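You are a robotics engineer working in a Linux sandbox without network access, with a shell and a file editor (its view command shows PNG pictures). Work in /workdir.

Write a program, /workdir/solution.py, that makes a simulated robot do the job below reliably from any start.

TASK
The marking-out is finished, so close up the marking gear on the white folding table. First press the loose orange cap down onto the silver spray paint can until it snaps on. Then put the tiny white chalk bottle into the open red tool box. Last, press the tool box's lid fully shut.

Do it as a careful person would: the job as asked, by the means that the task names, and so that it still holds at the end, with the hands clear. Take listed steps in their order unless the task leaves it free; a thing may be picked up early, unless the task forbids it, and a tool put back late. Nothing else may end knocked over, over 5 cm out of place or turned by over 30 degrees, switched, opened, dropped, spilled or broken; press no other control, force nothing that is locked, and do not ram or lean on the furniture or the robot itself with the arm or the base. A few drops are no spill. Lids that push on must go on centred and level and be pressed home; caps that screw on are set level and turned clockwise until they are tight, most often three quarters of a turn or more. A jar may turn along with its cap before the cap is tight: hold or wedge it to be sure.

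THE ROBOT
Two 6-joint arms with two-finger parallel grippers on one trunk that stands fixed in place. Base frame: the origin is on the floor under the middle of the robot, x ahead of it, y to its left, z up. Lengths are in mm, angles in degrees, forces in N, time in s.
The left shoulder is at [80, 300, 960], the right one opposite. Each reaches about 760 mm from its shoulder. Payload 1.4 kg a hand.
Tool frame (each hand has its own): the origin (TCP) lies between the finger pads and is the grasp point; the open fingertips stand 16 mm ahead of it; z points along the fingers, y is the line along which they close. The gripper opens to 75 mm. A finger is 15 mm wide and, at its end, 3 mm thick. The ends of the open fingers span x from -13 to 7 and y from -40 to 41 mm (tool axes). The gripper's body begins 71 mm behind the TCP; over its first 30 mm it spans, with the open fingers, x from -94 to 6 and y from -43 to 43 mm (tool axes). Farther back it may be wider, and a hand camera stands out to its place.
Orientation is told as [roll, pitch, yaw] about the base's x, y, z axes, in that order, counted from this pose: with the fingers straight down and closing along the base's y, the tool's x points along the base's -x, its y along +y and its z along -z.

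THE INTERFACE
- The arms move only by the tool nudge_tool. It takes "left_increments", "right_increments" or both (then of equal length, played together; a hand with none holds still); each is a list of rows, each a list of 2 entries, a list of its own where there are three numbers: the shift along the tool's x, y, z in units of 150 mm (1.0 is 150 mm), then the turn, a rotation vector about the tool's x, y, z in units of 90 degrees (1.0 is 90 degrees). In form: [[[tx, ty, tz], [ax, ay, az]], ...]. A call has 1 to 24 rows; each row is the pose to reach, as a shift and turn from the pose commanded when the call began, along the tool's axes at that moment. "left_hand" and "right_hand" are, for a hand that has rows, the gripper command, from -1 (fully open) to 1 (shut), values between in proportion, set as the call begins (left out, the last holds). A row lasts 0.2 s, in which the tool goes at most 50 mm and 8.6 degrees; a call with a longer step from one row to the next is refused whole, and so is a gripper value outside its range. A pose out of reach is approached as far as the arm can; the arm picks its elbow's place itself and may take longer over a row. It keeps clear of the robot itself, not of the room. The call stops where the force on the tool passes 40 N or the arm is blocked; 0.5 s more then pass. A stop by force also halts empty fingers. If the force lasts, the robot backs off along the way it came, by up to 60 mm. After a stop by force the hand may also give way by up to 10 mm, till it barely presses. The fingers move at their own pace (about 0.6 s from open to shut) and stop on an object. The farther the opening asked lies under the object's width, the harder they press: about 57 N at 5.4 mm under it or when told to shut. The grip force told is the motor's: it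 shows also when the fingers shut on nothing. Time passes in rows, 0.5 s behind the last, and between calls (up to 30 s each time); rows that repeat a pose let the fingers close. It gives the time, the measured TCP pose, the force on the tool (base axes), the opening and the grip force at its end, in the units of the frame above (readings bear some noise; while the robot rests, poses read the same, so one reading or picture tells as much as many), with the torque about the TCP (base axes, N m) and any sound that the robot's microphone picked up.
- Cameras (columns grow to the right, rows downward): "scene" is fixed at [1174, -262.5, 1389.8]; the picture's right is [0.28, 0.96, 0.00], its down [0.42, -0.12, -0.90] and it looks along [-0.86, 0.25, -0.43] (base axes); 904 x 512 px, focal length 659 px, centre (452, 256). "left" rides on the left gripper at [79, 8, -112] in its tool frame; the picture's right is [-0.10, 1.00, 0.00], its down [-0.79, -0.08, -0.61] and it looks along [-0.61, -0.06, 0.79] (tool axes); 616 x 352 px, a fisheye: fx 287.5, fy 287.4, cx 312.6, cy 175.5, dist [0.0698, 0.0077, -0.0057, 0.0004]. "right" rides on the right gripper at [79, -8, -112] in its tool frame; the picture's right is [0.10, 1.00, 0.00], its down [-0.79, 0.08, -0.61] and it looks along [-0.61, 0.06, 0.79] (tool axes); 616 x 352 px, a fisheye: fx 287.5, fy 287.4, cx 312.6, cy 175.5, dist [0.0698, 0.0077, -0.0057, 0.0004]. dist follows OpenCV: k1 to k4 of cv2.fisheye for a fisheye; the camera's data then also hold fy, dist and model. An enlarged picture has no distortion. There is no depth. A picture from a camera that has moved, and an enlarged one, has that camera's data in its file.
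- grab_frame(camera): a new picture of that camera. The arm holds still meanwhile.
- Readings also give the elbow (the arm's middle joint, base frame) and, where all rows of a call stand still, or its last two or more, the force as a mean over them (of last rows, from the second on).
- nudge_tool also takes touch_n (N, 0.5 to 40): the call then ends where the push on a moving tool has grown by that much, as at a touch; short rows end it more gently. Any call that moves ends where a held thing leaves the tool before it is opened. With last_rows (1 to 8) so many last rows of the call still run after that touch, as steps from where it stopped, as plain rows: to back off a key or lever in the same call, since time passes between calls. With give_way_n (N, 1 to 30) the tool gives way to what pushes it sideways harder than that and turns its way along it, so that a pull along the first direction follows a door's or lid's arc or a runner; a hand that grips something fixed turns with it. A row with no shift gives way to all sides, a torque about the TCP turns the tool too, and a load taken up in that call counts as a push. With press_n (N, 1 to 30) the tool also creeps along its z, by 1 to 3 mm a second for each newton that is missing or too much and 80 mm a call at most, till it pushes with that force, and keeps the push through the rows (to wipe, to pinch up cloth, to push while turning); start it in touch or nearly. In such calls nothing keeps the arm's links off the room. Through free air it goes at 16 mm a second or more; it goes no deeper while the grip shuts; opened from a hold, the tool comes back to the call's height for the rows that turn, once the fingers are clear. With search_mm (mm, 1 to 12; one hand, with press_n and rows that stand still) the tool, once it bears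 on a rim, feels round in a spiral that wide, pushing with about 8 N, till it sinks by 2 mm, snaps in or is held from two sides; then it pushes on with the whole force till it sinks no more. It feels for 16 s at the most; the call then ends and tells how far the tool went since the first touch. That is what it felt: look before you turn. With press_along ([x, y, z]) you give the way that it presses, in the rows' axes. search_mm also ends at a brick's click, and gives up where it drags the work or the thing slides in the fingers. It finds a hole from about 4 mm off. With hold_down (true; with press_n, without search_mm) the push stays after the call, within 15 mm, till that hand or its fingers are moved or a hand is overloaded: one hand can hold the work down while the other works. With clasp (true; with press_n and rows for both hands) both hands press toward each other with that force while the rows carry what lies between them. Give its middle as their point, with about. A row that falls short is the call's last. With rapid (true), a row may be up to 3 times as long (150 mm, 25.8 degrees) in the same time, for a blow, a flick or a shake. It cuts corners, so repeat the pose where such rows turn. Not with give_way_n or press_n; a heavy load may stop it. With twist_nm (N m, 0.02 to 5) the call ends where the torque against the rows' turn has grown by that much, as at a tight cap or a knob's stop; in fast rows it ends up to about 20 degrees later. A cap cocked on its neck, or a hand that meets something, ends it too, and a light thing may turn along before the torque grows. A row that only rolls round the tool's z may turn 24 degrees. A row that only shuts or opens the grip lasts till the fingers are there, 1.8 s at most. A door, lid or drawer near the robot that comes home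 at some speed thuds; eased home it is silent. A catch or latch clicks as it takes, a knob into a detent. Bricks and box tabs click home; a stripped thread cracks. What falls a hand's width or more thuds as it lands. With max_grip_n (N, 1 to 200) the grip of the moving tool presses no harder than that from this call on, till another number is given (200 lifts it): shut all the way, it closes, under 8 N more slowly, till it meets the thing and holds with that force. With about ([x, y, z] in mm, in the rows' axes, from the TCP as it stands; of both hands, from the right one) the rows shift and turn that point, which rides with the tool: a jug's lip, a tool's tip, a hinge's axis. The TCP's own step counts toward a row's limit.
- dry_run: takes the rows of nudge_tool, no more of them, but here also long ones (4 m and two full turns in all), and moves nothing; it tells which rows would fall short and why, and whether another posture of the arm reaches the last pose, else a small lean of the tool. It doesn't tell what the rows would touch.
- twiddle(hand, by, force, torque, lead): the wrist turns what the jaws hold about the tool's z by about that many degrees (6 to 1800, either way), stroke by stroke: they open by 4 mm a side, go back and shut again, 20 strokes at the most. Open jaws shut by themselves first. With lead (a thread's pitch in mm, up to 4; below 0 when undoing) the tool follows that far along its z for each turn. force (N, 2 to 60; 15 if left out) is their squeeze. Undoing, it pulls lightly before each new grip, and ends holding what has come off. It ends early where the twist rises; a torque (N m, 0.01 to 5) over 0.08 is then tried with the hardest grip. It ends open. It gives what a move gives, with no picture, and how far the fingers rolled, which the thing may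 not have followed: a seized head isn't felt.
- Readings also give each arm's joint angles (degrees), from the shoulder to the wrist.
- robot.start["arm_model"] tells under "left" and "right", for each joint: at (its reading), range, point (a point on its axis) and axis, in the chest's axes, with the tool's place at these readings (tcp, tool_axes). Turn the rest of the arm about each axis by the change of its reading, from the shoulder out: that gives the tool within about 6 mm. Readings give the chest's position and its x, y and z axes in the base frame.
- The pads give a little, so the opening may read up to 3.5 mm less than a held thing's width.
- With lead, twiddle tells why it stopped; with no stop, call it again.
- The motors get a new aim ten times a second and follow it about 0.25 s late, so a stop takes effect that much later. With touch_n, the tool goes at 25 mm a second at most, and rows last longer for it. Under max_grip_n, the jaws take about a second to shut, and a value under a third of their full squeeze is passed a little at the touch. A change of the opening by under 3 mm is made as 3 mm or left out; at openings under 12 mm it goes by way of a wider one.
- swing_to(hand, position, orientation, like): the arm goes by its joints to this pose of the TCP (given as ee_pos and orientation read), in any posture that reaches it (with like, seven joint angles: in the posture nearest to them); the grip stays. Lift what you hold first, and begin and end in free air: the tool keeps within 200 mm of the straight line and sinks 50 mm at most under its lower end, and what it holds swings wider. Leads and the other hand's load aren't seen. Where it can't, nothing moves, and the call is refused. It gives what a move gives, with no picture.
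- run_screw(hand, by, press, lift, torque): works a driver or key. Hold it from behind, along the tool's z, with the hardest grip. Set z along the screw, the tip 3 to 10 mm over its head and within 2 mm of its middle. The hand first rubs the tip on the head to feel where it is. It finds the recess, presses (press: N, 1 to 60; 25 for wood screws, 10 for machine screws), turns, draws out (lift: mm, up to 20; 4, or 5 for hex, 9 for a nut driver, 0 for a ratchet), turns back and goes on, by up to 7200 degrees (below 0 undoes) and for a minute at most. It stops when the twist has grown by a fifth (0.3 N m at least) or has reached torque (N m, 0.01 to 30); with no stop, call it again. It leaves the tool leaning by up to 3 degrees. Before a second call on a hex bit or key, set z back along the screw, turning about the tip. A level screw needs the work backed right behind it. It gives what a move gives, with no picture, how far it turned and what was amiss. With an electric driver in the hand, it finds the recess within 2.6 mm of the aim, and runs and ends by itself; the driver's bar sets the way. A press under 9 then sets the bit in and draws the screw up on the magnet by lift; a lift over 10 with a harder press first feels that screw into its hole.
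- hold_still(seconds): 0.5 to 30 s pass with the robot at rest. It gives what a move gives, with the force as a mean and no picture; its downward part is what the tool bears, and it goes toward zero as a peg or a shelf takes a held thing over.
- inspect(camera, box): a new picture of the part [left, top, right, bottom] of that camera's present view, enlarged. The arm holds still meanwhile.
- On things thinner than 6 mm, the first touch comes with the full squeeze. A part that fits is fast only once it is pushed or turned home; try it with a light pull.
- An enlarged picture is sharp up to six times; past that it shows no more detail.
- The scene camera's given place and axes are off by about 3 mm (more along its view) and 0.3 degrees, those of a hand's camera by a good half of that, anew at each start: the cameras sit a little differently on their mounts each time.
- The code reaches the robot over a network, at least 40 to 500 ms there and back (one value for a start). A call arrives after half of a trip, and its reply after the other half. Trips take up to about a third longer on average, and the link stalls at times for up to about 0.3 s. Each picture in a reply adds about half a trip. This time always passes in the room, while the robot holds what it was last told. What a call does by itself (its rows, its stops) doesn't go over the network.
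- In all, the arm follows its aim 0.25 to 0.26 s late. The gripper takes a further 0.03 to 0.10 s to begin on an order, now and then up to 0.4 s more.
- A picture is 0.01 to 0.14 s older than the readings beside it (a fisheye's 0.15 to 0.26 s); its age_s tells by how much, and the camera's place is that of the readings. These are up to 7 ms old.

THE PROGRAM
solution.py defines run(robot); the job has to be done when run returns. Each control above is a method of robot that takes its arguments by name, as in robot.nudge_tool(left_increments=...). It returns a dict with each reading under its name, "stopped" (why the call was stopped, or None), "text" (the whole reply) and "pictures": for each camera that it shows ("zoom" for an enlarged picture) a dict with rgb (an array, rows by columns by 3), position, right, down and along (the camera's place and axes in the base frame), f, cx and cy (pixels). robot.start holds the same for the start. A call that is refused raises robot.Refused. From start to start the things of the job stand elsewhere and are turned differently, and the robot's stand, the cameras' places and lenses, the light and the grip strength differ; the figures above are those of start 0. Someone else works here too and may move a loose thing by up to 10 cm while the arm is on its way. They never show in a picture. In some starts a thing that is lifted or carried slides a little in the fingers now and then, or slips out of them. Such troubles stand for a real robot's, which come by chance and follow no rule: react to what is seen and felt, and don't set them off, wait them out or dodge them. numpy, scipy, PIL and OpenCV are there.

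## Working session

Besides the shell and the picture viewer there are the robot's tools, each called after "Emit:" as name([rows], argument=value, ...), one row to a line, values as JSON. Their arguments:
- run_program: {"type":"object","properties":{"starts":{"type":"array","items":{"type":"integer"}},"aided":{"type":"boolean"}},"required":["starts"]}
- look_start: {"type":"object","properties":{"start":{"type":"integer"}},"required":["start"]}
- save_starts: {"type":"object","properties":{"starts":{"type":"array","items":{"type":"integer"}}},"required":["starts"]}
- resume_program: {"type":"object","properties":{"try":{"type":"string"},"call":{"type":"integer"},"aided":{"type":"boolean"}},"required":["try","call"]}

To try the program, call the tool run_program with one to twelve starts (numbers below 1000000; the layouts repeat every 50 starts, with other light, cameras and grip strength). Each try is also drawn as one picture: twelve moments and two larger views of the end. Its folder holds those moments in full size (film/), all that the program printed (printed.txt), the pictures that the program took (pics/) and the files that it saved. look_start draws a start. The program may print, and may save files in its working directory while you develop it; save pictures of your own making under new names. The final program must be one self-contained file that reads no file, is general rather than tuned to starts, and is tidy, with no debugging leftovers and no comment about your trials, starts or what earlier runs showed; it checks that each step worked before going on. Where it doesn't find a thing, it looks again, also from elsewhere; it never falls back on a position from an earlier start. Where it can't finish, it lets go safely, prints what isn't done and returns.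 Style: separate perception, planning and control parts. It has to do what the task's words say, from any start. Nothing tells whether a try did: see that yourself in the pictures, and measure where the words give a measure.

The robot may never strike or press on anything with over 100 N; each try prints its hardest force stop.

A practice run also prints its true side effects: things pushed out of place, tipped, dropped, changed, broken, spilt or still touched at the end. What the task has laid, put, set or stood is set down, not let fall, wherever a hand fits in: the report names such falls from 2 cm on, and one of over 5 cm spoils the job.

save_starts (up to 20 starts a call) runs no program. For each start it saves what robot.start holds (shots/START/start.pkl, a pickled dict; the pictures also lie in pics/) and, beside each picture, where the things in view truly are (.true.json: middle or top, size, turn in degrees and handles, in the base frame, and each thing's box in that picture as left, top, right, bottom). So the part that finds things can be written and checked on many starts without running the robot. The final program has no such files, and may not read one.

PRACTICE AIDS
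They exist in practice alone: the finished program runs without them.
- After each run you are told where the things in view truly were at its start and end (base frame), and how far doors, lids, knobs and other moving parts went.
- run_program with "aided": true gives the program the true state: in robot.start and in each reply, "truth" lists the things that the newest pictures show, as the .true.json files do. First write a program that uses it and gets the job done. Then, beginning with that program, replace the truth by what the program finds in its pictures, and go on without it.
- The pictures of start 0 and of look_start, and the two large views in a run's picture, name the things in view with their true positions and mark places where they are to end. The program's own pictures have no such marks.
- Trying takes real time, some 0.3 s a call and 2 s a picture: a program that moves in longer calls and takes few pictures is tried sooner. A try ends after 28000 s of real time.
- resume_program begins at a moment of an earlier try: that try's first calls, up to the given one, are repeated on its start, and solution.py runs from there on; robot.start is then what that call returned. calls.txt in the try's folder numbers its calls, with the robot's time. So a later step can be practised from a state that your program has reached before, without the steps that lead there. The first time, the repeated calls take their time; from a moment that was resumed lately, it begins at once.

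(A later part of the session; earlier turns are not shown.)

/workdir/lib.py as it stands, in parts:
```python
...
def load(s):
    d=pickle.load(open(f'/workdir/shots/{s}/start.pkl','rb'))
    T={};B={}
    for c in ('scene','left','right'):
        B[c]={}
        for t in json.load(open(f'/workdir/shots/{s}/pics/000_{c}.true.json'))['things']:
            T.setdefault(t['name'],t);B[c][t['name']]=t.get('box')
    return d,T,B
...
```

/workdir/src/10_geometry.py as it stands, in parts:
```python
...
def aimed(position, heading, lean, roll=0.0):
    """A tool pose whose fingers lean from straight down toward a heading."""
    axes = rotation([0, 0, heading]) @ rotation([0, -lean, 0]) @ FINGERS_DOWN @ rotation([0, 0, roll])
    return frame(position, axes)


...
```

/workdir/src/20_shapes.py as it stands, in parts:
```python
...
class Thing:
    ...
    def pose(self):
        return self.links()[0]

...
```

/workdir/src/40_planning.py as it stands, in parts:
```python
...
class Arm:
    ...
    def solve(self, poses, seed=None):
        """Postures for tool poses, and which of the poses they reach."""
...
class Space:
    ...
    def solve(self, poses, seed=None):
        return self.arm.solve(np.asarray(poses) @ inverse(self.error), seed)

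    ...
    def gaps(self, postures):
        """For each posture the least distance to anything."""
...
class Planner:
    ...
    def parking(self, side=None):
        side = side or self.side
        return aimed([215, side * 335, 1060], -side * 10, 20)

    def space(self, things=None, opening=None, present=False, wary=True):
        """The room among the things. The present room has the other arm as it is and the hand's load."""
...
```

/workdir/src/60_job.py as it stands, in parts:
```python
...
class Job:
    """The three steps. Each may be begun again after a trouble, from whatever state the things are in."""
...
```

```bash
cd /workdir; cat src/40_planning.py
```

```text
# =============================================================================================
# Planning
# =============================================================================================

TRAVEL_GAP = 22.0
LIFT = 25.0
CAP_HOVER = 54.0
CLUTTER_HEIGHT = 280.0
JOINT_STIFFNESS = np.array([80.0, 80, 80, 10, 10, 10])  # N m per radian
TABLE = Solid.block((100, 1500), (-1500, 1500), (TABLE_Z - 300, TABLE_Z))
TRUNK = [Solid.block((-60, 150), (-450, 450), (790, 849)), Solid.block((-75, -20), (-28, 28), (849, 1700))]

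# How to take a thing: where along its axis, how far short of that axis, the opening and the force.
Grip = collections.namedtuple("Grip", "height shallow opening force")
# How to work the lid: poses while it is gripped, then, opened to release, poses that lower it and leave.
LidPlan = collections.namedtuple("LidPlan", "opening force gripped release loose")


class Arm:
    """Kinematics of one arm, for many postures at once."""

    def __init__(self, model, chest):
        self.moving = [i for i, axis in enumerate(model["axis"]) if np.any(axis)]
        self.home = np.array(model["at"])[self.moving]
        self.points = carry(chest, np.array(model["point"])[self.moving])
        self.axes = unit(np.array(model["axis"])[self.moving] @ chest[:3, :3].T)
        self.tool = chest @ frame(model["tcp"], Rotation.from_matrix(np.array(model["tool_axes"]).T).as_matrix())
        self.limits = np.array(model["range"])[self.moving] + [7, -7]
        self.limits[2, 0] = 24  # the elbow stays short of its stretched-out singularity
        self.limits[4] += [10, -10]

    def motions(self, postures):
        """How each link has moved from the home posture: an array of postures by links by 4 x 4."""
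        postures = np.atleast_2d(postures)
        motion, motions = np.eye(4), []
        for joint, (point, axis) in enumerate(zip(self.points, self.axes)):
            step = np.tile(np.eye(4), (len(postures), 1, 1))
            step[:, :3, :3] = rotation(np.outer(postures[:, joint] - self.home[joint], axis))
            step[:, :3, 3] = point - step[:, :3, :3] @ point
            motion = motion @ step
            motions.append(motion)
        return np.stack(motions, axis=1)

    def poses(self, postures):
        return self.motions(postures)[:, -1] @ self.tool

    def rates(self, motions, places):
        """For each posture and joint, the shift of a place on the hand and its turn, per radian."""
        axes = np.einsum("njab,jb->nja", motions[..., :3, :3], self.axes)
        points = np.einsum("njab,jb->nja", motions[..., :3, :3], self.points) + motions[..., :3, 3]
        return np.concatenate([np.cross(axes, places[:, None] - points), axes], axis=2)

    def give(self, posture, place, force):
        """The degrees by which the soft joints yield while the hand pushes with a force at a place."""
        levers = self.rates(self.motions(posture), np.atleast_2d(place))[0, :, :3] / 1000
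        return np.degrees(levers @ force / JOINT_STIFFNESS)

    def solve(self, poses, seed=None):
        """Postures for tool poses, and which of the poses they reach."""
        poses = np.reshape(poses, (-1, 4, 4))
        postures = np.zeros((len(poses), 6)) + ([0, 10, 100, 40, 90, 0] if seed is None else seed)
        if seed is None:
            turn = bearing((poses[:, :3, 3] - self.points[0]).T) - bearing(self.points[3] - self.points[0])
            postures[:, 0] = self.home[0] + turn * self.axes[0, 2]
        for _ in range(25):
            motions = self.motions(postures)
            now = motions[:, -1] @ self.tool
            miss = np.c_[poses[:, :3, 3] - now[:, :3, 3],
                         3 * rotation_vector(poses[:, :3, :3] @ now[:, :3, :3].transpose(0, 2, 1))]
            if np.abs(miss).max() < 0.05:
                break
            rates = self.rates(motions, now[:, :3, 3]) * np.repeat([np.pi / 180, 3], 3)
            step = np.linalg.solve(rates @ rates.transpose(0, 2, 1) + 0.02 * np.eye(6), rates @ miss[..., None])[..., 0]
            step *= np.minimum(1, 25 / (np.abs(step).max(axis=1, keepdims=True) + 1e-9))
            postures = np.clip(postures + step, *self.limits.T)
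        return postures, np.abs(miss).max(axis=1) < 0.5

    def slack(self, postures):
        """Degrees left before the nearest joint limit."""
        return np.minimum(postures - self.limits[:, 0], self.limits[:, 1] - postures).min(axis=-1)

    def limbs(self):
        """Balls (x, y, z, radius) that fill the links before the hand, at the home posture, by link."""
        shoulder, elbow, wrist = self.points[1:4]
        knee = elbow + 58 * unit(np.cross(wrist - elbow, self.axes[2])) + 14 * unit(wrist - elbow)
        return {1: np.c_[np.linspace(shoulder, elbow, 7)[2:], np.full(5, 44.0)],
                2: np.c_[np.linspace(knee, wrist, 10), [46, 40, 37, 35, 35, 35, 35, 36, 40, 44]]}


def hand_balls(opening):
    """Balls (x, y, z, radius) that fill the hand, in the tool frame."""
    balls = []
    for side in (-1, 1):
        for z, rear, radius in ((13, -6, 2.5), (6, -11, 3), (-2, -18, 4), (-11, -27, 5.5), (-22, -36, 7),
                                (-35, -48, 9), (-49, -62, 11), (-61, -84, 12)):
            balls += [(x, side * (opening / 2 + radius), z, radius)
                      for x in np.linspace(rear, 7 - radius, 2 + int(-rear / (radius + 5)))]
    balls += [(x, y, -80, 20) for x in (-76, -44, -12) for y in (-27, 0, 27)]
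    balls += [(-44, 0, z, 32) for z in (-115, -140, -165, -190, -212)]
    balls += [(-84, 0, -104, 15), (-95, 0, -168, 36), (-116, 0, -168, 36), (-110, 0, -185, 25)]
    balls += [(x, 0, -113, 9) for x in (-5, 10, 25, 40, 55)] + [(82, y, -115, 18) for y in (-8, 8)]
    return np.array(balls, float)


def load_balls(thing, grasp):
    """Balls round the skin of a held thing, in the tool frame."""
    radius = 8.0
    rings = [circle(thing.radius - radius, z, 12) for z in np.linspace(radius, thing.height - radius, 4)]
    return np.c_[carry(grasp, np.vstack(rings)), np.full(48, radius)]


def clutter(box):
    """Places beside and behind the box that the cameras have not checked: the arms keep out of them."""
    x, y = box.state[:2]
    height = (TABLE_Z, TABLE_Z + CLUTTER_HEIGHT)
    return [Solid.block((x - 280, 1500), (-1500, y - BOX_HALF_WIDTH - 85), height),
            Solid.block((x - 50, 1500), (y + BOX_HALF_WIDTH + 170, 1500), height),
            Solid.block((x + BOX_HALF_DEPTH + 30, 1500), (-1500, 1500), (TABLE_Z, TABLE_Z + BOX_HEIGHT))]


def unsurveyed(box):
    """Where the can may stand as long as it has not been found."""
    return Solid.block((165, box.state[0] - BOX_HALF_DEPTH - 10), (-400, 450), (TABLE_Z, TABLE_Z + CAN_HEIGHT))


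def arm_balls(hand, posture):
    """The larger balls of an arm at a posture, in the base frame."""
    space = Space(hand.arm, hand.error, hand_balls(hand.opening), [])
    return np.c_[space.centres(posture)[0], space.radii][space.radii >= 9]


class Space:
    """The room that one arm, with its load, has among placed solids and the other arm's balls."""

    def __init__(self, arm, error, hand, solids, balls=None):
        self.arm, self.error, self.others = arm, error, balls
        self.parts = {**arm.limbs(), 5: np.c_[carry(arm.tool @ error, hand[:, :3]), hand[:, 3]]}
        self.radii = np.concatenate([part[:, 3] for part in self.parts.values()])
        self.planes = [(solid.planes @ inverse(pose)).astype(np.float32) for pose, solid in solids]
        self.random = np.random.default_rng(0)

    def poses(self, postures):
        return self.arm.poses(postures) @ self.error

    def solve(self, poses, seed=None):
        return self.arm.solve(np.asarray(poses) @ inverse(self.error), seed)

    def centres(self, postures):
        motions = self.arm.motions(postures)
        return np.concatenate([part[:, :3] @ motions[:, link, :3, :3].transpose(0, 2, 1) + motions[:, link, None, :3, 3]
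                               for link, part in self.parts.items()], axis=1)

    def gaps(self, postures):
        """For each posture the least distance to anything."""
        centres = self.centres(postures)
        flat = np.ascontiguousarray(centres.reshape(-1, 3).T, np.float32)
        nearest = np.full(flat.shape[1], 200.0, np.float32)
        for planes in self.planes:
            nearest = np.minimum(nearest, (planes[:, :3] @ flat + planes[:, 3:]).max(axis=0))
        if self.others is not None:
            places = self.others[:, :3].astype(np.float32)
            squares = (places ** 2).sum(axis=1)[:, None] - 2 * places @ flat + (flat ** 2).sum(axis=0)
            nearest = np.minimum(nearest, (np.sqrt(np.abs(squares)) - self.others[:, 3:] - 15).min(axis=0))
        return (nearest.reshape(len(centres), -1) - self.radii).min(axis=1)

    def line(self, one, other, spacing=8.0):
        """Postures from one to the other, so close together that no ball moves farther than the spacing."""
        centres = self.centres(np.linspace(one, other, 4))
        length = np.linalg.norm(np.diff(centres, axis=0), axis=2).max(axis=1).sum()
        return np.linspace(one, other, 2 + int(length / spacing))

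    def route(self, start, goal, gap=TRAVEL_GAP, rounds=2500):
        """Corner postures of a free way, or None. Near a tight start or goal less room is asked for."""
        ends = self.centres([start, goal])
        end_gaps = self.gaps([start, goal]) - 1.5

        def free_part(one, other):
            postures = self.line(one, other)
            away = np.linalg.norm(self.centres(postures)[:, None, ::4] - ends[:, ::4], axis=3).mean(axis=2)
            blocked = self.gaps(postures) < np.minimum((end_gaps + 0.15 * away).min(axis=1), gap)
            return postures[:blocked.argmax()] if blocked.any() else postures

        def joins(one, other):
            part = free_part(one, other)
            return len(part) > 0 and np.allclose(part[-1], other)

        def grow(tree, target):
            way = min(tree, key=lambda w: np.linalg.norm((w[-1] - target) * [2, 2, 1.5, 1, 0.7, 0.5]))
            part = free_part(way[-1], target)
            if len(part) < 3:
                return None
            tree.append(way + [part[-1]])
            return tree[-1]

        if joins(start, goal):
            return [start, goal]
        trees = [[start]], [[goal]]
        for attempt in range(rounds):
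            near, far = trees[attempt % 2], trees[1 - attempt % 2]
            pose = self.poses(near[self.random.integers(len(near))][-1])[0]
            size = self.random.choice([0.3, 1.0])
            pose = frame(pose[:3, 3] + size * self.random.normal([-10, 0, 70], 70),
                         rotation(size * self.random.normal(0, 15, 3)) @ pose[:3, :3])
            out = grow(near, self.solve(pose, start + (goal - start) * (attempt % 2))[0][0])
            back = out and grow(far, out[-1])
            if back and np.allclose(back[-1], out[-1]):
                way = out + back[-2::-1]
                return self.straightened(way[::-1] if attempt % 2 else way, joins)
        return None

    @staticmethod
    def straightened(way, joins):
        """Drop the corners that are not needed and pull the others in."""
        for share in (1, 0.5, 1, 0.3):
            i = 1
            while i < len(way) - 1:
                inner = way[i] + share * ((way[i - 1] + way[i + 1]) / 2 - way[i])
                if joins(way[i - 1], inner) and joins(inner, way[i + 1]):
                    way[i:i + 1] = [] if share == 1 else [inner]
                    i -= share == 1
                i += 1
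        return way


def rated(spaces, tracks, least_gap=3.0):
    """The merit of each track of poses: its room and its joints' slack. -inf where it cannot be gone.

    Each of the spaces is for one of a track's poses.
    """
    tracks = np.asarray(tracks)
    gaps, slacks = np.full(len(tracks), 25.0), np.full(len(tracks), 16.0)
    alive, postures = np.arange(len(tracks)), None
    for index, space in enumerate(spaces):
        if len(alive):
            postures, reached = space.solve(tracks[alive, index], postures)
            gaps[alive] = np.minimum(gaps[alive], space.gaps(postures))
            slacks[alive] = np.minimum(slacks[alive], space.arm.slack(postures))
            going = reached & (gaps[alive] >= least_gap)
            alive, postures = alive[going], postures[going]
    merits = np.full(len(tracks), -np.inf)
    merits[alive] = gaps[alive] + 0.5 * slacks[alive]
    return merits


def backed(pose, distance):
    return pose @ frame([0, 0, -distance])


def raised(pose, height):
    return shifted(pose, height * UP)


class Planner:
    """Chooses poses and ways for one hand. Plans assume that the other arm is parked; ways take it as it is."""

    def __init__(self, scene, hand, other):
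        self.scene, self.hand, self.other = scene, hand, other
        self.side = np.sign(hand.arm.points[0, 1])

    def parking(self, side=None):
        side = side or self.side
        return aimed([215, side * 335, 1060], -side * 10, 20)

    def space(self, things=None, opening=None, present=False, wary=True):
        """The room among the things. The present room has the other arm as it is and the hand's load."""
        scene, other = self.scene, self.other
        fixed = [TABLE, *TRUNK]
        if wary:
            fixed += clutter(scene.box) + ([unsurveyed(scene.box)] if scene.can in scene.lost else [])
        solids = [(np.eye(4), solid) for solid in fixed]
        solids += [part for thing in (self.others() if things is None else things) for part in thing.obstacles()]
        posture = other.posture if present else other.arm.solve(self.parking(-self.side))[0]
        balls = hand_balls(self.hand.opening if opening is None else opening)
        if present and self.hand.grasp is not None:
            balls = np.vstack([balls, load_balls(scene.held, self.hand.grasp)])
        return Space(self.hand.arm, self.hand.error, balls, solids, arm_balls(other, posture))

    def others(self, *things):
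        """The obstacles besides the given things. A lost box still counts where it was."""
        return [thing for thing in dict.fromkeys([self.scene.box, *self.scene.standing()]) if thing not in things]

    def way(self, goal):
        """Tool poses along a free way to the goal, or None."""
        space, start = self.space(present=True), self.hand.posture
        postures, reached = space.solve(goal)
        for gap in (TRAVEL_GAP, TRAVEL_GAP / 2) if reached[0] else ():
            corners = space.route(start, postures[0], gap)
            if corners:
                return space.poses(np.vstack([space.line(a, b, 20)[1:] for a, b in zip(corners, corners[1:])]))
        return None

    def rise(self):
        """A pose above all that stands on the table, reached in a straight line; None if the box is in the way."""
        start = self.hand.pose
        space = self.space(present=True, wary=False)
        height = max(TABLE_Z + CAN_HEIGHT + 65 - start[2, 3], 0)
        across = np.cross(start[:3, 3] - self.hand.arm.points[0], UP)
        ends = [raised(frame(start[:3, 3], rotation(lean * unit(across)) @ start[:3, :3]), height)
                for lean in range(0, 50, 10)]
        tracks = [[between(start, end, share) for share in np.linspace(0.2, 1, 5)] for end in ends]
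        merits = rated([space] * 5, tracks, min(space.gaps(self.hand.posture)[0] - 2, 15)) - 2 * np.arange(len(ends))
        return ends[merits.argmax()] if np.isfinite(merits.max()) else None

    def lookout(self, points, weights):
        """The pose from which the hand's camera sees most of the weighted points, and how well it sees each."""
        places = lattice((200, 480, 5), (self.side * 140, self.side * 320, 3), (1010, 1110, 3))
        poses = np.array([aimed(place, -self.side * turn, lean)
                          for place in places for turn in (0, 25, 50) for lean in (5, 20, 35)])
        space = self.space(present=True)
        postures, reached = space.solve(poses)
        poses = poses[reached & (space.gaps(postures) > 35)]
        screens = [part for thing in self.scene.standing() for part in thing.obstacles()]
        camera, tool = self.hand.first_view, self.hand.first_pose
        sights = []
        for pose in poses:
            eye = carry(pose @ inverse(tool), camera.assumed[:3, 3])
            clear = sample(camera.clear, camera.pixels(carry(tool @ inverse(pose), points))[None], cv2.BORDER_CONSTANT)
            nearness = np.minimum(1, 380 / np.linalg.norm(points - eye, axis=1))
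            sights.append(clear[0] * nearness * ~behind(eye, points, screens, 0))
        if not sights:
            return None, 0 * weights
        best = np.argmax(np.array(sights) @ weights)
        return poses[best], sights[best]

    def grasps(self, pose, grip, lean):
        """Tool poses all round the axis of a thing at a pose, leaning against that axis; none come from below."""
        first = bearing(pose[:3, 2]) if abs(pose[2, 2]) < 0.9 else 0.0
        poses = np.array([pose @ aimed([0, 0, grip.height], first + spin, lean) for spin in range(0, 360, 15)])
        return backed(poses[(poses[:, 2, 2] < 0.1) & (np.abs(poses[:, 2, 1]) < 0.2)], grip.shallow)

    def awkwardness(self, poses):
        """What poses lose for leaning more or less than suits the wrist, and for pointing across the arm."""
        outward = unit((poses[:, :3, 3] - self.hand.arm.points[0]) * [1, 1, 0])
        lean = np.degrees(np.arccos(np.clip(-poses[:, 2, 2], -1, 1)))
        return 0.12 * np.abs(lean - 25) + 4 * np.abs((poses[:, :3, 1] * outward).sum(axis=1))

    def pick(self, thing, grip, lean):
        """The merit and pose of the best grasp with this lean."""
        poses = self.grasps(thing.pose, grip, lean)
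        if not len(poses):
            return -np.inf, None
        tracks = np.stack([poses, backed(poses, 35), backed(poses, 70), raised(poses, LIFT)], axis=1)
        merits = rated([self.space(self.others(thing), grip.opening)] * 4, tracks) - self.awkwardness(poses)
        return merits.max(), poses[merits.argmax()]

    def place(self, thing, grip, lean, goals, hover, grasp=None):
        """The merit, tool pose and goal of the best way to lower a thing onto one of the goals and let go.

        With a measured grasp the poses are those that bring the thing, as it is held, to the goal.
        """
        options = [(pose, goal) for goal in goals for pose in self.grasps(goal, grip, lean)]
        if not options:
            return -np.inf, None, None
        poses = np.array([pose if grasp is None else holding(pose, grasp, goal) for pose, goal in options])
        tracks = np.stack([poses, raised(poses, hover / 2), raised(poses, hover), backed(poses, 60)], axis=1)
        merits = rated([self.space(self.others(thing), grip.opening)] * 4, tracks) - self.awkwardness(poses)
        return merits.max(), poses[merits.argmax()], options[merits.argmax()][1]

    def transfer(self, thing, grip, goals, hover):
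        """The merit, lean and grasp pose of the best way to take a thing to one of the goals."""
        picks = [(*self.pick(thing, grip, lean), lean) for lean in range(-170, 181, 10)]
        best = -np.inf, None, None
        for merit, pose, lean in sorted(picks, key=lambda pick: -pick[0]):
            if merit > best[0]:
                merit = min(merit, self.place(thing, grip, lean, goals, hover)[0])
                best = (merit, lean, pose) if merit > best[0] else best
        return best

    def box_at(self, angle):
        return ToolBox(*self.scene.box.state[:3], angle)

    def lid_spaces(self, angles, opening):
        """Spaces for a hand that works the lid: without the lid, and at the last angle without the box."""
        box = self.box_at(0)
        box.hulls = [(link, solid) for link, solid in box.hulls if link == 0]
        others = self.others(self.scene.box)
        with_body, without = self.space([*others, box], opening), self.space(others, opening)
        return [with_body if angle > 20 else without for angle in angles]

    def pinch_lid(self):
        """Pinch a side wall of the lid, draw it past its balance, and lower it as it leans on the inner finger."""
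        heading = self.scene.box.state[2]
        held, leaning = (LID_OPEN, 93, 81, 69, 58), (50, 38, 26, 15, 6)
        lids = {angle: self.box_at(angle).links()[1] for angle in held + leaning}
        options = list(itertools.product((-1, 1), (-8, 0, 8), (65, 75, 85), (88, 95), (-20, 0, 20), (55, 65, 75)))
        tracks = []
        for side, turn, first, middle, last_turn, last in options:
            wall = side * (BOX_HALF_WIDTH - 3)
            track = [aimed(carry(lids[angle], [50 - LID_LENGTH, wall, 0]), heading + turn,
                           np.interp(angle, (held[-1], LID_OPEN), (middle, first))) for angle in held]
            for angle in leaning:
                share = np.interp(angle, (leaning[-1], held[-1]), (1, 0))
                from_tip = np.interp(angle, (6, 40, 58), (13, 31, 38))
                lip = carry(lids[angle], [-LID_LENGTH, wall, 0])
                track.append(aimed(lip, heading + turn + share * (last_turn - turn), middle + share * (last - middle))
                             @ frame([8 + 0.84 * from_tip, 0, from_tip - 16]))
            tracks.append([backed(track[0], 60), *track, shifted(track[-1], rotation([0, 0, heading]) @ [-38, 0, 0])])
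        merits = rated(self.lid_spaces([LID_OPEN, *held, *leaning, 0], 40), tracks, 6.0)
        merits -= [0.2 * abs(turn) + 0.1 * (first - middle + abs(last_turn) - 2 * last) + 12
                   for _, turn, first, middle, last_turn, last in options]
        track = tracks[merits.argmax()]
        return merits.max(), LidPlan(40, 2.5, track[1:1 + len(held)], 25, track[1 + len(held):])

    def take_handle(self):
        """Take the lid by its handle and lead it down."""
        heading = self.scene.box.state[2] + 180
        angles = (LID_OPEN, 92, 79, 66, 53, 40, 27, 15, 4)
        lids = [self.box_at(angle).links()[1] for angle in angles]
        options = list(itertools.product((-40, 0, 40), (-90, 90), (-20, 0, 20), (70, 80, 90, 100), (15, 25, 35, 45)))
        tracks = []
        for along, roll, slant, first, last in options:
            leans = np.interp(angles, (0, 50, LID_OPEN), (last, max(50, last + 10), first))
            track = [backed(aimed(carry(lid, HANDLE + [0, along, 0]), heading, lean, roll)
                            @ frame(axes=rotation([0, slant, 0])), 8) for lid, lean in zip(lids, leans)]
            tracks.append([backed(track[0], 50), *track, backed(track[-1], 40)])
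        merits = rated(self.lid_spaces([LID_OPEN, *angles, 0], 45), tracks, 6.0)
        merits -= [0.15 * abs(slant) + 0.2 * (LID_OPEN - first + last) for _, _, slant, first, last in options]
        track = tracks[merits.argmax()]
        return merits.max(), LidPlan(45, 8.0, track[1:-1], 45, track[-1:])

    def press(self, points, under):
        """The merit and pose for bearing with shut fingertips on one of the points, the first ones preferred."""
        outward = bearing(np.mean(points, axis=0) - self.hand.arm.points[0])
        options = list(itertools.product(range(len(points)), (-40, 0, 40), (15, 25, 35, 45, 55)))
        poses = np.array([aimed(points[i], outward + turn, lean) @ frame([-6, 0, -16]) for i, turn, lean in options])
        spaces = [self.space(self.others(*under), 0), self.space(opening=0)]
        merits = rated(spaces, np.stack([poses, raised(poses, 35)], axis=1), 8.0)
        merits -= self.awkwardness(poses) + [0.5 * i for i, _, _ in options]
        return merits.max(), poses[merits.argmax()]


def grip_for(thing):
    if isinstance(thing, Bottle):
        return Grip(36, 9, 55, 15) if thing.on_its_side else Grip(42, 0, 55, 15)
    return Grip(38, 0, FULL_OPENING, 25) if isinstance(thing, Cap) else Grip(135, 0, FULL_OPENING, 40)


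def seat(can):
    """The pose of the cap when it is home on the can."""
    return raised(can.pose, CAN_SHOULDER)


def box_spots(box, thing):
    """Poses on the box's floor, well clear of the walls, for a thing in its present attitude."""
    middles = carry(box.pose, lattice((-50, 50, 3), (-130, 130, 5), (BOX_FLOOR, BOX_FLOOR, 1)))
    poses = [one.pose for one in thing.lying()[::2]] if thing.on_its_side else [type(thing)(0, 0).pose]
    return [shifted(pose, middle - TABLE_Z * UP - pose[:3, 2] * [1, 1, 0] * thing.height / 2)
            for middle in middles for pose in poses]


def room_for(thing, pose, things):
    """The least distance from a thing at a pose to the given things."""
    balls = load_balls(thing, pose)
    return min(((carry(inverse(place), balls[:, :3]) @ solid.planes[:, :3].T + solid.planes[:, 3]).max(axis=1)
                - balls[:, 3]).min() for other in things for place, solid in other.obstacles())


def capping_room(scene, can):
    """The room that the cap has on its way down onto the can."""
    return min(room_for(scene.cap, raised(seat(can), height), [scene.box]) for height in (0, CAP_HOVER))


def can_spots(scene):
    """Poses for the can a short way off that leave more room for capping, the roomiest first."""
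    cans = [Can(*(scene.can.foot + shift)[:2]) for shift in circle(38, 0, 16)]
    others = [thing for thing in scene.standing() if thing is not scene.can]
    cans = [can for can in cans if room_for(can, can.pose, others) > 10]
    return [can.pose for can in sorted(cans, key=lambda can: -capping_room(scene, can))[:3]]


def cap_spots(scene, near, lying):
    """Free poses for the cap near a place on the table: upright, or on its side."""
    poses = [one.pose for one in Cap.lying()] if lying else [Cap(0, 0).pose]
    others = [thing for thing in scene.standing() if thing is not scene.cap]
    places = sorted(np.vstack([[0, 0, 0], circle(45, 0, 8)]) + near * [1, 1, 0],
                    key=lambda place: -min(room_for(scene.cap, Cap(*place[:2]).pose, others), 60))
    return [shifted(pose, place - pose[:3, 2] * [1, 1, 0] * CAP_HEIGHT / 2) for place in places[:2] for pose in poses]


def search_points(scene):
    """Places where a small thing may be, each weighted by how much it matters to see it."""
    low, high = scene.zone()
    points = lattice((low[0], high[0], 11), (low[1], high[1], 14), (TABLE_Z + 35, TABLE_Z + 35, 1))
    before_box = points[:, 0] < scene.box.state[0] - BOX_HALF_DEPTH
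    return points, np.where(before_box, 1.0, 0.25) * np.exp(-0.5 * ((points[:, 1] - scene.box.state[1] - 60) / 220) ** 2)


def lid_spots(box):
    """Places on the shut lid to press on, far from the hinge first."""
    lid = ToolBox(*box.state[:3], 0).links()[1]
    return carry(lid, [(x, y, LID_DEPTH) for x in (-180, -140) for y in (-60, 60, -130, 130) if x < -150 or abs(y) > 99]
                 + [(-100, y, LID_DEPTH) for y in (-140, 140)])


def holding(pose, grasp, goal):
    """The tool pose nearest to the given one that has a thing, held with this grasp, on the goal's foot and axis."""
    axis, wanted = (pose @ grasp)[:3, 2], goal[:3, 2]
    swing = np.cross(axis, wanted)
    axes = rotation(unit(swing) * np.degrees(np.arctan2(np.linalg.norm(swing), axis @ wanted))) @ pose[:3, :3]
    return frame(goal[:3, 3] - axes @ grasp[:3, 3], axes)
```

```bash
cd /workdir; cat src/50_control.py src/60_job.py dev/dbg.py
```

```text
# =============================================================================================
# Control
# =============================================================================================

class Trouble(Exception):
    """A step did not go as planned."""


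class Link:
    """The robot, with its latest readings and the sounds heard since they were last cleared."""

    def __init__(self, robot):
        self.robot, self.readings, self.sounds = robot, robot.start, ""

    def call(self, name, **arguments):
        try:
            reply = getattr(self.robot, name)(**arguments)
        except self.robot.Refused as refusal:
            raise Trouble(f"{name} was refused: {refusal}") from None
        if "left_ee_pos" in reply:
            self.readings = reply
        self.sounds += str(reply.get("heard") or "")
        return reply


class Hand:
    """One arm. Its poses are true ones: the readings corrected by what its camera has shown."""

    STILL = [[0, 0, 0], [0, 0, 0]]
    MOST_ROWS = 24

    def __init__(self, link, side):
        start = link.robot.start
        self.link, self.side = link, side
        self.arm = Arm(start["arm_model"][side], frame(start["chest position"], np.array(start["chest axes"]).T))
        self.error = np.eye(4)
        self.command = self.stated_pose
        self.doubt = (5.0, 3.0)
        self.grasp = self.grip = self.lean = None
        self.first_pose = self.pose
        self.first_view = self.view(start["pictures"][side])

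    def reading(self, name):
        return self.link.readings[f"{self.side}_{name}"]

    @property
    def stated_pose(self):
        angles = Rotation.from_euler("xyz", self.reading("orientation"), degrees=True)
        return frame(self.reading("ee_pos"), angles.as_matrix() @ FINGERS_DOWN)

    @property
    def pose(self):
        return self.stated_pose @ self.error

    @property
    def posture(self):
        return np.array(self.reading("joint angles"))[self.arm.moving]

    @property
    def opening(self):
        return self.reading("grip_width")

    def view(self, picture=None, balls=np.zeros((0, 4))):
        picture = picture or self.link.call("grab_frame", camera=self.side)["pictures"][self.side]
        return View(picture, self.doubt, self.pose @ inverse(self.stated_pose), self.pose[:3, 3],
                    [(self.pose, solid) for solid in gripper_solids(self.opening)], balls)

    def learn(self, view):
        """Take over the correction of a view that was made at the present pose."""
        self.error = inverse(self.stated_pose) @ view.correction() @ self.pose
        self.doubt = (3.0, 1.5)

    def nudge(self, rows, **options):
        return self.link.call("nudge_tool", **{f"{self.side}_increments": rows}, **options)

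    def steer(self, commands, step):
        """Lead the commanded pose through poses at step mm a row. Raises Trouble if the arm stops early."""
        way = [self.command, *commands]
        spans = np.array([apart(one, other) for one, other in zip(way, way[1:])])
        ends = np.r_[0, np.cumsum(np.maximum(spans[:, 0] / step, spans[:, 1] / min(7.0, step / 2)) + 1e-6)]
        count = int(np.ceil(ends[-1]))
        places = np.interp(np.arange(1, count + 1) * ends[-1] / count, ends, np.arange(len(way))) - 1e-9
        targets = np.array([between(way[int(p)], way[int(p) + 1], p % 1) for p in places])
        for first in range(0, count, self.MOST_ROWS):
            batch = targets[first:first + self.MOST_ROWS]
            rows = [[(s[:3, 3] / 150).tolist(), (rotation_vector(s[:3, :3]) / 90).tolist()]
                    for s in inverse(self.command) @ batch]
            reply = self.nudge(rows)
            stopped = reply["stopped"] or ("out of reach" if "out of reach" in reply["text"] else None)
            self.command = self.stated_pose if stopped else batch[-1]
            if stopped:
                raise Trouble(f"the {self.side} arm stopped: {stopped}")

    def follow(self, poses, step=30.0):
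        self.steer(np.asarray(poses) @ inverse(self.error), step)

    def settle(self, target, within=1.0, tries=4):
        """Work off what the joints' friction leaves between the hand and its target."""
        for _ in range(tries):
            distance, angle = apart(self.pose, target)
            if distance < within and angle < 1.5 * within:
                return
            if apart(self.command, self.stated_pose)[0] > 22:
                self.steer([self.stated_pose], 15.0)
                raise Trouble(f"the {self.side} hand is held up by something")
            miss = inverse(self.stated_pose) @ target @ inverse(self.error)
            self.steer([self.command @ between(np.eye(4), miss, 0.8)], 15.0)

    def go(self, target, step=8.0):
        self.follow([target], step)
        self.settle(target)

    def bear(self, pose, place, force, step=12.0):
        """Command what makes the hand push with a force at a place while it stays at a pose."""
        stated = pose @ inverse(self.error)
        posture = self.posture
        yielded = self.arm.poses([posture, posture + self.arm.give(posture, place, force)])
        self.steer([stated @ inverse(yielded[0]) @ yielded[1]], step)

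    def press(self, pose, place, sound, least, most):
        """Push straight down at a place, harder step by step, with at least the least force and until the sound.

        The push ends early if the hand sinks with nothing under it. Returns whether the sound was heard.
        """
        aim = pose.copy()
        for force in np.arange(2.0, most + 1, 3.0):
            self.bear(aim, place, -force * UP)
            aim[:2, 3] += 0.7 * (pose[:2, 3] - self.pose[:2, 3])
            DBG("press", force, self.pose[:3, 3] - pose[:3, 3], self.link.sounds)
            if (sound in self.link.sounds and force >= least) or self.pose[2, 3] < pose[2, 3] - 14:
                break
        self.follow([raised(pose, self.pose[2, 3] - pose[2, 3])], 8.0)
        return sound in self.link.sounds

    def set_opening(self, opening, force=200):
        command = float(np.clip(1 - 2 * opening / FULL_OPENING, -1, 1))
        self.nudge([self.STILL], max_grip_n=force, **{f"{self.side}_hand": command})


# =============================================================================================
# The job
# =============================================================================================

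class Job:
    """The three steps. Each may be begun again after a trouble, from whatever state the things are in."""

    ATTEMPTS = 6

    def __init__(self, robot):
        self.link, self.scene = Link(robot), Scene()
        self.hands = [Hand(self.link, side) for side in ("left", "right")]
        self.planners = {hand: Planner(self.scene, hand, self.other(hand)) for hand in self.hands}
        self.handled = set()
        self.cap_home = None

    def other(self, hand):
        return self.hands[1 - self.hands.index(hand)]

    @property
    def carrier(self):
        return next((hand for hand in self.hands if hand.grasp is not None), None)

    # ---- Looking ----

    def hand_view(self, hand, picture=None):
        other = self.other(hand)
        view = hand.view(picture, arm_balls(other, other.posture))
        if hand.grasp is not None:
            view.own_screens += self.scene.held.put(hand.pose @ hand.grasp).obstacles()
        return view

    def fixed_view(self, picture=None):
        """A view from the fixed camera, enlarged to the part of the table that matters."""
        balls = np.vstack([arm_balls(hand, hand.posture) for hand in self.hands])
        if picture is None:
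            box = working_window(View(self.link.robot.start["pictures"]["scene"], SCENE_DOUBT), self.scene)
            picture = self.link.call("inspect", camera="scene", box=box)["pictures"]["zoom"]
        return View(picture, SCENE_DOUBT, balls=balls)

    def all_views(self):
        return [self.fixed_view(), *(self.hand_view(hand) for hand in self.hands)]

    def learn(self, views):
        for hand, view in zip(self.hands, views[1:]):
            hand.learn(view)

    def look(self, hand, *needed):
        """Correct the hand's pose and its grasp from its camera, and make sure that the needed things are there."""
        scene = self.scene
        view, lost = self.hand_view(hand), set(scene.lost)
        scene.update([view], 3.0)
        if scene.lost != lost:
            scene.lost = lost
            views = self.all_views()
            scene.update(views, 3.0)
            view = views[1 + self.hands.index(hand)]
        for thing in scene.lost.intersection([scene.box, scene.can, *needed]):
            raise Trouble(f"the {thing.name} is not where it was")
        hand.learn(view)
        if hand.grasp is not None:
            self.check_hold(hand)
            del view.own_screens[-len(scene.held.hulls):]
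            scene.held.put(hand.pose @ hand.grasp)
            if scene.measure_held(view) > scene.held.least_clearness:
                hand.grasp = inverse(hand.pose) @ scene.held.pose

    def survey(self, *needed):
        """Look over the table from ever new places until the needed things are found."""
        scene = self.scene
        needed = {scene.box, scene.can, *needed} - {scene.held}
        points, weights = search_points(scene)
        for _ in range(4):
            for hand in self.hands:
                self.rise(hand)
            for hand in self.hands:
                pose, sight = self.planners[hand].lookout(points, weights)
                if pose is not None:
                    self.travel(hand, pose)
                weights = weights * (1 - 0.85 * sight)
            views = self.all_views()
            if scene.box in self.handled:
                scene.measure_lid(views)
            scene.update(views, 12.0)
            if scene.box in scene.lost:
                scene.search_box(views)
            for thing in scene.things[1:]:
                if thing in scene.lost and scene.box not in scene.lost:
                    scene.search(thing, views, thing in self.handled and thing is not scene.can)
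            self.learn(views)
            if not needed & scene.lost:
                return
        raise Trouble("not found: " + ", ".join(thing.name for thing in needed & scene.lost))

    def find_box(self):
        """Find the box before anything moves."""
        pictures = self.link.robot.start["pictures"]
        views = [self.fixed_view(pictures["scene"]), *(self.hand_view(hand, pictures[hand.side]) for hand in self.hands)]
        for _ in range(3):
            self.scene.search_box(views)
            if self.scene.box not in self.scene.lost:
                return
        raise Trouble("not found: tool box")

    # ---- Moving ----

    def travel(self, hand, goal):
        way = self.planners[hand].way(goal)
        if way is None:
            raise Trouble(f"the {hand.side} hand has no free way")
        hand.follow(way)
        hand.settle(goal, 2.0, 1)

    def rise(self, hand):
        pose = self.planners[hand].rise()
        if pose is not None and apart(pose, hand.pose)[0] > 10:
            hand.follow([pose], 20.0)

    def park(self, hand):
        pose = self.planners[hand].parking()
        if apart(pose, hand.pose)[0] > 25:
            self.travel(hand, pose)

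    def best_hand(self, plan):
        """The hand whose planner gives the plan of most merit, and the rest of that plan; None if neither can."""
        plans = [(plan(planner), hand) for hand, planner in self.planners.items()]
        (merit, *rest), hand = max(plans, key=lambda entry: entry[0][0])
        DBG("plan", hand.side, [round(float(p[0][0]), 1) for p in plans], rest)
        return (hand, *rest) if np.isfinite(merit) else None

    # ---- Handling ----

    def check_hold(self, hand):
        thing = self.scene.held
        if hand.opening < thing.radius:
            self.scene.held = hand.grasp = None
            self.scene.lost.add(thing)
            raise Trouble(f"the {thing.name} is not in the fingers")

    def pick_up(self, thing, goals, hover):
        """Take a thing in a way that lets it be lowered onto one of the goals. Returns whether there is one."""
        grip = grip_for(thing)
        plan = goals and self.best_hand(lambda planner: planner.transfer(thing, grip, goals, hover))
        if not plan:
            return False
        hand, lean, pose = plan
        relative = inverse(thing.pose) @ pose
        self.park(self.other(hand))
        hand.set_opening(grip.opening)
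        self.travel(hand, backed(pose, 70))
        for distance in (35, 0):
            self.look(hand, thing)
            hand.go(backed(thing.pose @ relative, distance))
        self.handled.add(thing)
        self.scene.held_from = thing.pose
        hand.set_opening(0, grip.force)
        self.scene.held, hand.grasp, hand.grip, hand.lean = thing, inverse(hand.pose) @ thing.pose, grip, lean
        self.check_hold(hand)
        hand.follow([raised(hand.pose, LIFT)], 8.0)
        self.look(hand)
        return True

    def bring(self, support, goals, hover):
        """Bring the held thing to just above one of the goals, which go with the support if it is seen to be off.

        Returns the tool pose that has it on the goal, or None if the hand cannot get it there as it is held.
        """
        hand = self.carrier
        merit, pose, goal = self.planners[hand].place(self.scene.held, hand.grip, hand.lean, goals, hover, hand.grasp)
        if not np.isfinite(merit):
            return None
        relative = inverse(support.pose) @ goal
        self.park(self.other(hand))
        self.travel(hand, raised(pose, hover))
        for height in (hover, hover / 3, 5.0):
            self.look(hand, support)
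            pose = holding(pose, hand.grasp, support.pose @ relative)
            hand.go(raised(pose, height), 6.0)
        self.look(hand, support)
        return holding(pose, hand.grasp, support.pose @ relative)

    def release(self, hand):
        """Open the fingers and draw them back from a thing that rests on something."""
        self.check_hold(hand)
        self.scene.held.put(hand.pose @ hand.grasp)
        self.scene.held = hand.grasp = None
        hand.set_opening(hand.grip.opening)
        hand.follow([backed(hand.pose, 60)], 10.0)

    def set_down(self, goals):
        """Set the held thing down on one of the goals, on the table or in the box."""
        hand, thing = self.carrier, self.scene.held
        pose = self.bring(self.scene.box, goals, LIFT)
        if pose is None:
            raise Trouble(f"there is no way to set the {thing.name} down")
        hand.follow([raised(pose, -3.0)], 3.0)
        resting = pose @ hand.grasp
        self.release(hand)
        thing.put(resting)
        self.look(hand, thing)

    def press_on(self, thing, points, sound, least):
        """Press with the shut fingertips on one of the points of a thing. Returns whether the sound was heard."""
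        plan = self.best_hand(lambda planner: planner.press(points, [thing]))
        if plan is None:
            raise Trouble(f"there is no way to press on the {thing.name}")
        hand, pose = plan
        relative = inverse(thing.pose) @ pose
        self.park(self.other(hand))
        hand.set_opening(0, 20)
        self.travel(hand, raised(pose, 35))
        self.look(hand, thing)
        pose = thing.pose @ relative
        hand.go(raised(pose, 6))
        heard = hand.press(pose, carry(pose, [6, 0, 16]), sound, least, 32)
        hand.follow([raised(pose, 35)], 10.0)
        return heard

    # ---- The steps ----

    def fetch_cap(self):
        """Take the cap so that it can go on the can. If need be, first stand it up or make room round the can."""
        scene = self.scene
        if capping_room(scene, scene.can) > 8 and self.pick_up(scene.cap, [seat(scene.can)], CAP_HOVER):
            return
        if scene.cap.axis[2] > 0.7:
            choices = [(scene.can, can_spots(scene))]
        else:
            choices = [(scene.cap, cap_spots(scene, self.cap_home, lying)) for lying in (False, True)]
        for thing, goals in choices:
            if self.pick_up(thing, goals, LIFT):
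                self.set_down(goals)
                raise Trouble(f"the {thing.name} had to be set down elsewhere first")
        raise Trouble("there is no way to bring the cap onto the can")

    def cap_can(self):
        scene = self.scene
        cap, can = scene.cap, scene.can
        if self.cap_home is None:
            self.cap_home = cap.foot
        if scene.held is not cap and cap.foot[2] > TABLE_Z + CAN_SHOULDER / 2:
            self.press_on(cap, [cap.foot + CAP_HEIGHT * UP], "snap", 0)
        else:
            if scene.held is not cap:
                self.fetch_cap()
            hand, pose = self.carrier, self.bring(can, [seat(can)], CAP_HOVER)
            if pose is None:
                self.set_down(cap_spots(scene, self.cap_home, False))
                raise Trouble("the cap had to be gripped anew")
            self.link.sounds = ""
            hand.press(pose, pose[:3, 3], "snap", 0, 26)
            self.release(hand)
            cap.put(seat(can))
            self.look(hand, cap)
        if "snap" not in self.link.sounds:
            raise Trouble("the cap did not snap on")

    def stow_bottle(self):
        scene = self.scene
        box, bottle = scene.box, scene.bottle
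        if scene.held is not bottle:
            if box.contains(bottle):
                return
            if not self.pick_up(bottle, box_spots(box, bottle), LIFT):
                raise Trouble("there is no way to bring the bottle into the box")
        self.set_down(box_spots(box, bottle))
        if not box.contains(bottle):
            raise Trouble("the bottle is not in the box")

    def lower_lid(self):
        box = self.scene.box
        plan = self.best_hand(Planner.pinch_lid) or self.best_hand(Planner.take_handle)
        if plan is None:
            raise Trouble("there is no way to take hold of the lid")
        hand, plan = plan
        planned_for = box.pose
        self.park(self.other(hand))
        hand.set_opening(plan.opening)
        self.travel(hand, backed(plan.gripped[0], 50))
        self.look(hand)
        moved = box.pose @ inverse(planned_for)
        self.handled.add(box)
        hand.go(moved @ plan.gripped[0])
        hand.set_opening(0, plan.force)
        if hand.opening < 2:
            hand.set_opening(plan.opening)
            hand.follow([backed(hand.pose, 50)], 10.0)
            raise Trouble("the fingers missed the lid")
        hand.follow(moved @ plan.gripped[1:], 6.0)
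        hand.set_opening(plan.release)
        hand.follow(moved @ plan.loose, 6.0)
        box.angle = 0.0
        self.rise(hand)

    def shut_lid(self):
        scene = self.scene
        if scene.box.angle > 20:
            self.link.sounds = ""
            self.lower_lid()
            self.survey()
            if scene.box.angle > 20:
                raise Trouble("the lid is still open")
        caught = self.press_on(scene.box, lid_spots(scene.box), "click", 14)
        self.survey()
        if scene.box.angle > (4 if caught else 1.5):
            raise Trouble("the lid is not fully shut")

    def persist(self, step, *needed):
        """Do a step; after a trouble look at everything again and go on from there."""
        for attempt in range(self.ATTEMPTS):
            try:
                if attempt or self.scene.lost.intersection(needed):
                    self.survey(*needed)
                return step()
            except Trouble as trouble:
                print(f"{step.__name__}: {trouble}")
                self.take_stock()
        raise Trouble("it went wrong too often")

    def take_stock(self):
        """After a trouble: note a thing that has left the fingers, and open hands that hold nothing."""
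        for hand in self.hands:
            with contextlib.suppress(Trouble):
                if hand.grasp is not None:
                    self.check_hold(hand)
            if hand.grasp is None and hand.opening < 2:
                hand.set_opening(40)

    def clear_away(self):
        """Set down what is still held, and take both hands away from the things."""
        with contextlib.suppress(Trouble):
            if self.scene.held is not None:
                self.set_down([self.scene.held_from])
        for hand in self.hands:
            with contextlib.suppress(Trouble):
                self.rise(hand)
                self.park(hand)


def run(robot):
    job = Job(robot)
    scene = job.scene
    steps = [("press the cap onto the can", job.cap_can, [scene.cap]),
             ("put the chalk bottle into the tool box", job.stow_bottle, [scene.bottle]),
             ("press the lid shut", job.shut_lid, [])]
    try:
        job.find_box()
        while steps:
            job.persist(steps[0][1], *steps[0][2])
            steps.pop(0)
    except Trouble as trouble:
        print(f"Stopped: {trouble}. Not done: {'; '.join(step[0] for step in steps)}.")
    job.clear_away()

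import pickle as _pickle, time as _time
np.set_printoptions(precision=1,suppress=True,linewidth=200)
LOG=[];TRUTH={};_F=open('debug.txt','w');_T0=_time.time();SNAPS=[]
NAMES={'cap':'marking paint cap','can':'marking paint can','bottle':'chalk bottle','tool box':'tool box'}
def _w(*a): print(f"[{len(LOG)} {_time.process_time():.0f}s]",*a,file=_F,flush=True)
_call=Link.call
def _logged(self,name,**a):
    r=_call(self,name,**a)
    for t in r.get('truth',[]) or []: TRUTH[t['name']]=t
    LOG.append((name,{k:(v if 'increments' not in k else [len(v),v[-1]]) for k,v in a.items()},dict(r)))
    if r.get('heard') or r.get('stopped'): _w('EVENT',r.get('heard'),r.get('stopped'))
    for k in('left_hand','right_hand'):
        if k in a: _w('grip',k,round(a[k],2),r[k[:-4]+'grip_width'],r[k[:-4]+'finger_force'],r[k[:-4]+'ee_pos'])
    return r
Link.call=_logged
def DBG(tag,*a):
    if tag in('box','found','check','held'):
        thing,found,views,scene=a
        if found is None: return _w(tag,thing.name,None)
        t=TRUTH.get(NAMES[thing.name]);mid=found.middle if thing.name!='tool box' else found.foot+[0,0,61]
        ev=[evidence(v,found,scene.standing() if tag!='held' else ()) for v in views]
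        _w(tag,thing.name,found.state,'err',mid-t['centre'] if t else '',' '.join(f"{e/max(s,.01):.2f}({s:.1f})" for e,s in ev),*([v.state for v in views] if thing.name=='tool box' else []))
        SNAPS.append((len(LOG),tag,thing.name,found.state.copy(),[(v.assumed,v.correction()) for v in views]))
    elif tag=='plan':
        def f(x):
            if isinstance(x,np.ndarray): return f"{x[:3,3]} z{x[:3,2].round(2).tolist()}"
            if isinstance(x,LidPlan): return f(x.gripped[0])+f(x.gripped[-1])+f(x.loose[-1])
            return x
        _w(tag,a[0],a[1],*map(f,a[2]))
    else: _w(tag,*a)
_print=print
_run=run
def run(robot):
    for t in robot.start.get('truth',[]): TRUTH[t['name']]=t
    try: _run(robot)
    finally: _pickle.dump((dict(robot.start),LOG),open('log.pkl','wb'));_pickle.dump(SNAPS,open('snaps.pkl','wb'));_w('end')
```

```bash
cd /workdir; cat devlib.py; cat > dev/t1.py <<'E'
import sys; sys.path.insert(0,'/workdir')
from devlib import *
st,log=pickle.load(open('runs/016_start3/log.pkl','rb'))
class R: 
    start=st
    class Refused(Exception): pass
job=Job(R())
job.link.readings=[r for n,a,r in log if 'left_ee_pos' in r][-1]
sc=job.scene
sc.box.state[:]=[536.7,-37.4,360.6,105]; sc.cap.state[:2]=[262,101]; sc.can.state[:2]=[381,80]; sc.bottle.state[:2]=[297,-48]; sc.lost=set()
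for h in job.hands:
    p=job.planners[h]
    print(h.side,h.arm.limits.T, h.posture)
    print(h.arm.solve(p.parking()))
    sp=p.space(present=True)
    q,ok=sp.solve(p.parking()); print(sp.gaps(q), sp.gaps(h.posture), h.pose[:3,3])
    for pos,hd,ln in (([215,335,1060],-10,20),([250,335,1060],-10,20),([250,300,1040],0,20),([260,340,1060],0,15),([280,360,1060],0,15),([240,420,1060],30,15),([230,450,1060],30,15)):
        s=p.side
        q,ok=sp.solve(aimed([pos[0],s*pos[1],pos[2]],s*hd,ln)); print(pos,hd,ln,q.round(),ok,sp.gaps(q))
E
python dev/t1.py
```

```text
import glob,pickle,json,os,sys
_src=''.join(open(f).read() for f in sorted(glob.glob('/workdir/src/[1-6]*.py')))
exec(compile(_src,'src','exec'),globals())
np.set_printoptions(precision=1,suppress=True,linewidth=170)
def tool_of(o,h): return frame(o[h+'_ee_pos'],Rotation.from_euler('xyz',o[h+'_orientation'],degrees=True).as_matrix()@FINGERS_DOWN)
def true_things(T):
    out={}
    for n,C in (('marking paint cap',Cap),('marking paint can',Can),('chalk bottle',Bottle)):
        if n in T: out[C.name]=C(*T[n]['centre'][:2])
    if 'tool box' in T:
        t=T['tool box'];out['tool box']=ToolBox(*t['centre'][:2],t['yaw']+90)
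    return out
def load_start(s):
    d=pickle.load(open(f'/workdir/shots/{s}/start.pkl','rb'));T={}
    for c in ('scene','left','right'):
        for t in json.load(open(f'/workdir/shots/{s}/pics/000_{c}.true.json'))['things']: T.setdefault(t['name'],t)
    return d,true_things(T)
def draw(view,things,k=1.5,others=(),gamma=.8,text=''):
    im=cv2.resize(np.clip(255*(view.image/255)**gamma,0,255).astype(np.uint8),None,fx=k,fy=k,interpolation=cv2.INTER_CUBIC)
    for t in things:
        c=Contour(view,t,[*things,*others])
        if len(c)<1: continue
        o,s=c.match(view,2)
        for u,oo,ss in zip(c.pixels,o,s):
            cv2.circle(im,tuple(np.round(((u+.5)*k-.5)*8).astype(int).tolist()),7,(0,255,0) if ss>3 and abs(oo)<1.2 else (255,0,255),-1,cv2.LINE_AA,3)
    cv2.putText(im,text,(4,16),0,.5,(255,255,0),1)
    return im
def sheet(ims,cols,path='/workdir/view/a.png'):
    h=max(i.shape[0] for i in ims);w=max(i.shape[1] for i in ims)
    ims=[np.pad(i,((0,h-i.shape[0]),(0,w-i.shape[1]),(0,0))) for i in ims];ims+=[ims[0]*0]*(-len(ims)%cols)
    cv2.imwrite(path,np.vstack([np.hstack(ims[i:i+cols]) for i in range(0,len(ims),cols)])[...,::-1])
def load_log(run):
    return pickle.load(open(f'/workdir/runs/{run}/log.pkl','rb'))
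def hand_views(run,side):
    st,L=load_log(run);rd=st;out=[];TR={}
    for i,(n,a,r) in enumerate(L):
        if 'left_ee_pos' in r: rd=r
        for t in r.get('truth',[]) or []: TR[t['name']]=t
        if n=='grab_frame' and a['camera']==side:
            tool=tool_of(rd,side);out.append((i,View(r['pictures'][side],[(tool,x) for x in gripper_solids(rd[side+'_grip_width'])],tool[:3,3]),dict(TR),rd))
    return out

def DBG(*a): pass
def arms(d):
    ch=frame(d['chest position'],np.array(d['chest axes']).T)
    return {s:Arm(d['arm_model'][s],ch) for s in('left','right')}
def arm_balls_d(d,A,side):
    sp=Space(A[side],np.eye(4),hand_balls(d[side+'_grip_width']),[]);b=np.c_[sp.centres(np.array(d[side+'_joint angles'])[A[side].moving])[0],sp.radii];return b[b[:,3]>=9]
def views_of(d,pics,A):
    B={s:arm_balls_d(d,A,s) for s in A};out=[]
    for c,p in pics.items():
        if c in A:
            tool=tool_of(d,c);out.append(View(p,(5,3),pivot=tool[:3,3],screens=[(tool,x) for x in gripper_solids(d[c+'_grip_width'])],balls=B['left' if c=='right' else 'right']))
        else: out.append(View(p,(3,.3),balls=np.vstack(list(B.values()))))
    return out
left [[-141.  -81.   24.  -81.   19. -111.]
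 [ 166.  111.  168.   81.  161.  111.]] [ 43.8  -8.5 105.6  79.2  93.1  41.1]
(array([[-15.1, -28.4, 106.4,  81. ,  81.7, -23.8]]), array([False]))
[144.3] [111.1] [ 200.7  137.3 1007.3]
[215, 335, 1060] -10 20 [[-15. -28. 106.  81.  82. -24.]] [False] [144.3]
[250, 335, 1060] -10 20 [[-12. -22. 103.  80.  83. -21.]] [ True] [148.6]
[250, 300, 1040] 0 20 [[ -0. -25. 110.  75.  90.  -0.]] [ True] [146.9]
[260, 340, 1060] 0 15 [[-11. -16.  99.  81.  87. -11.]] [False] [145.8]
[280, 360, 1060] 0 15 [[-15. -11.  95.  81.  86. -15.]] [False] [128.6]
[240, 420, 1060] 30 15 [[-34. -13.  97.  81.  89.  -4.]] [False] [152.6]
[230, 450, 1060] 30 15 [[-41. -11.  95.  81.  87. -11.]] [ True] [153.3]
right [[-141.  -81.   24.  -81.   19. -111.]
 [ 166.  111.  168.   81.  161.  111.]] [34.7  3.2 94.8 78.1 90.7 10.2]
(array([[-15.1, -28.4, 106.4,  81. ,  81.7, -23.8]]), array([False]))
[27.] [112.] [ 269.3 -148.  1006. ]
[215, 335, 1060] -10 20 [[-15. -28. 106.  81.  82. -24.]] [False] [27.]
[250, 335, 1060] -10 20 [[-12. -22. 103.  80.  83. -21.]] [ True] [23.7]
[250, 300, 1040] 0 20 [[ -0. -25. 110.  75.  90.   0.]] [ True] [4.]
[260, 340, 1060] 0 15 [[-11. -16.  99.  81.  87. -11.]] [False] [24.1]
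[280, 360, 1060] 0 15 [[-15. -11.  95.  81.  86. -15.]] [False] [23.8]
[240, 420, 1060] 30 15 [[-34. -13.  97.  81.  89.  -4.]] [False] [23.9]
[230, 450, 1060] 30 15 [[-41. -11.  95.  81.  87. -11.]] [ True] [23.8]
```

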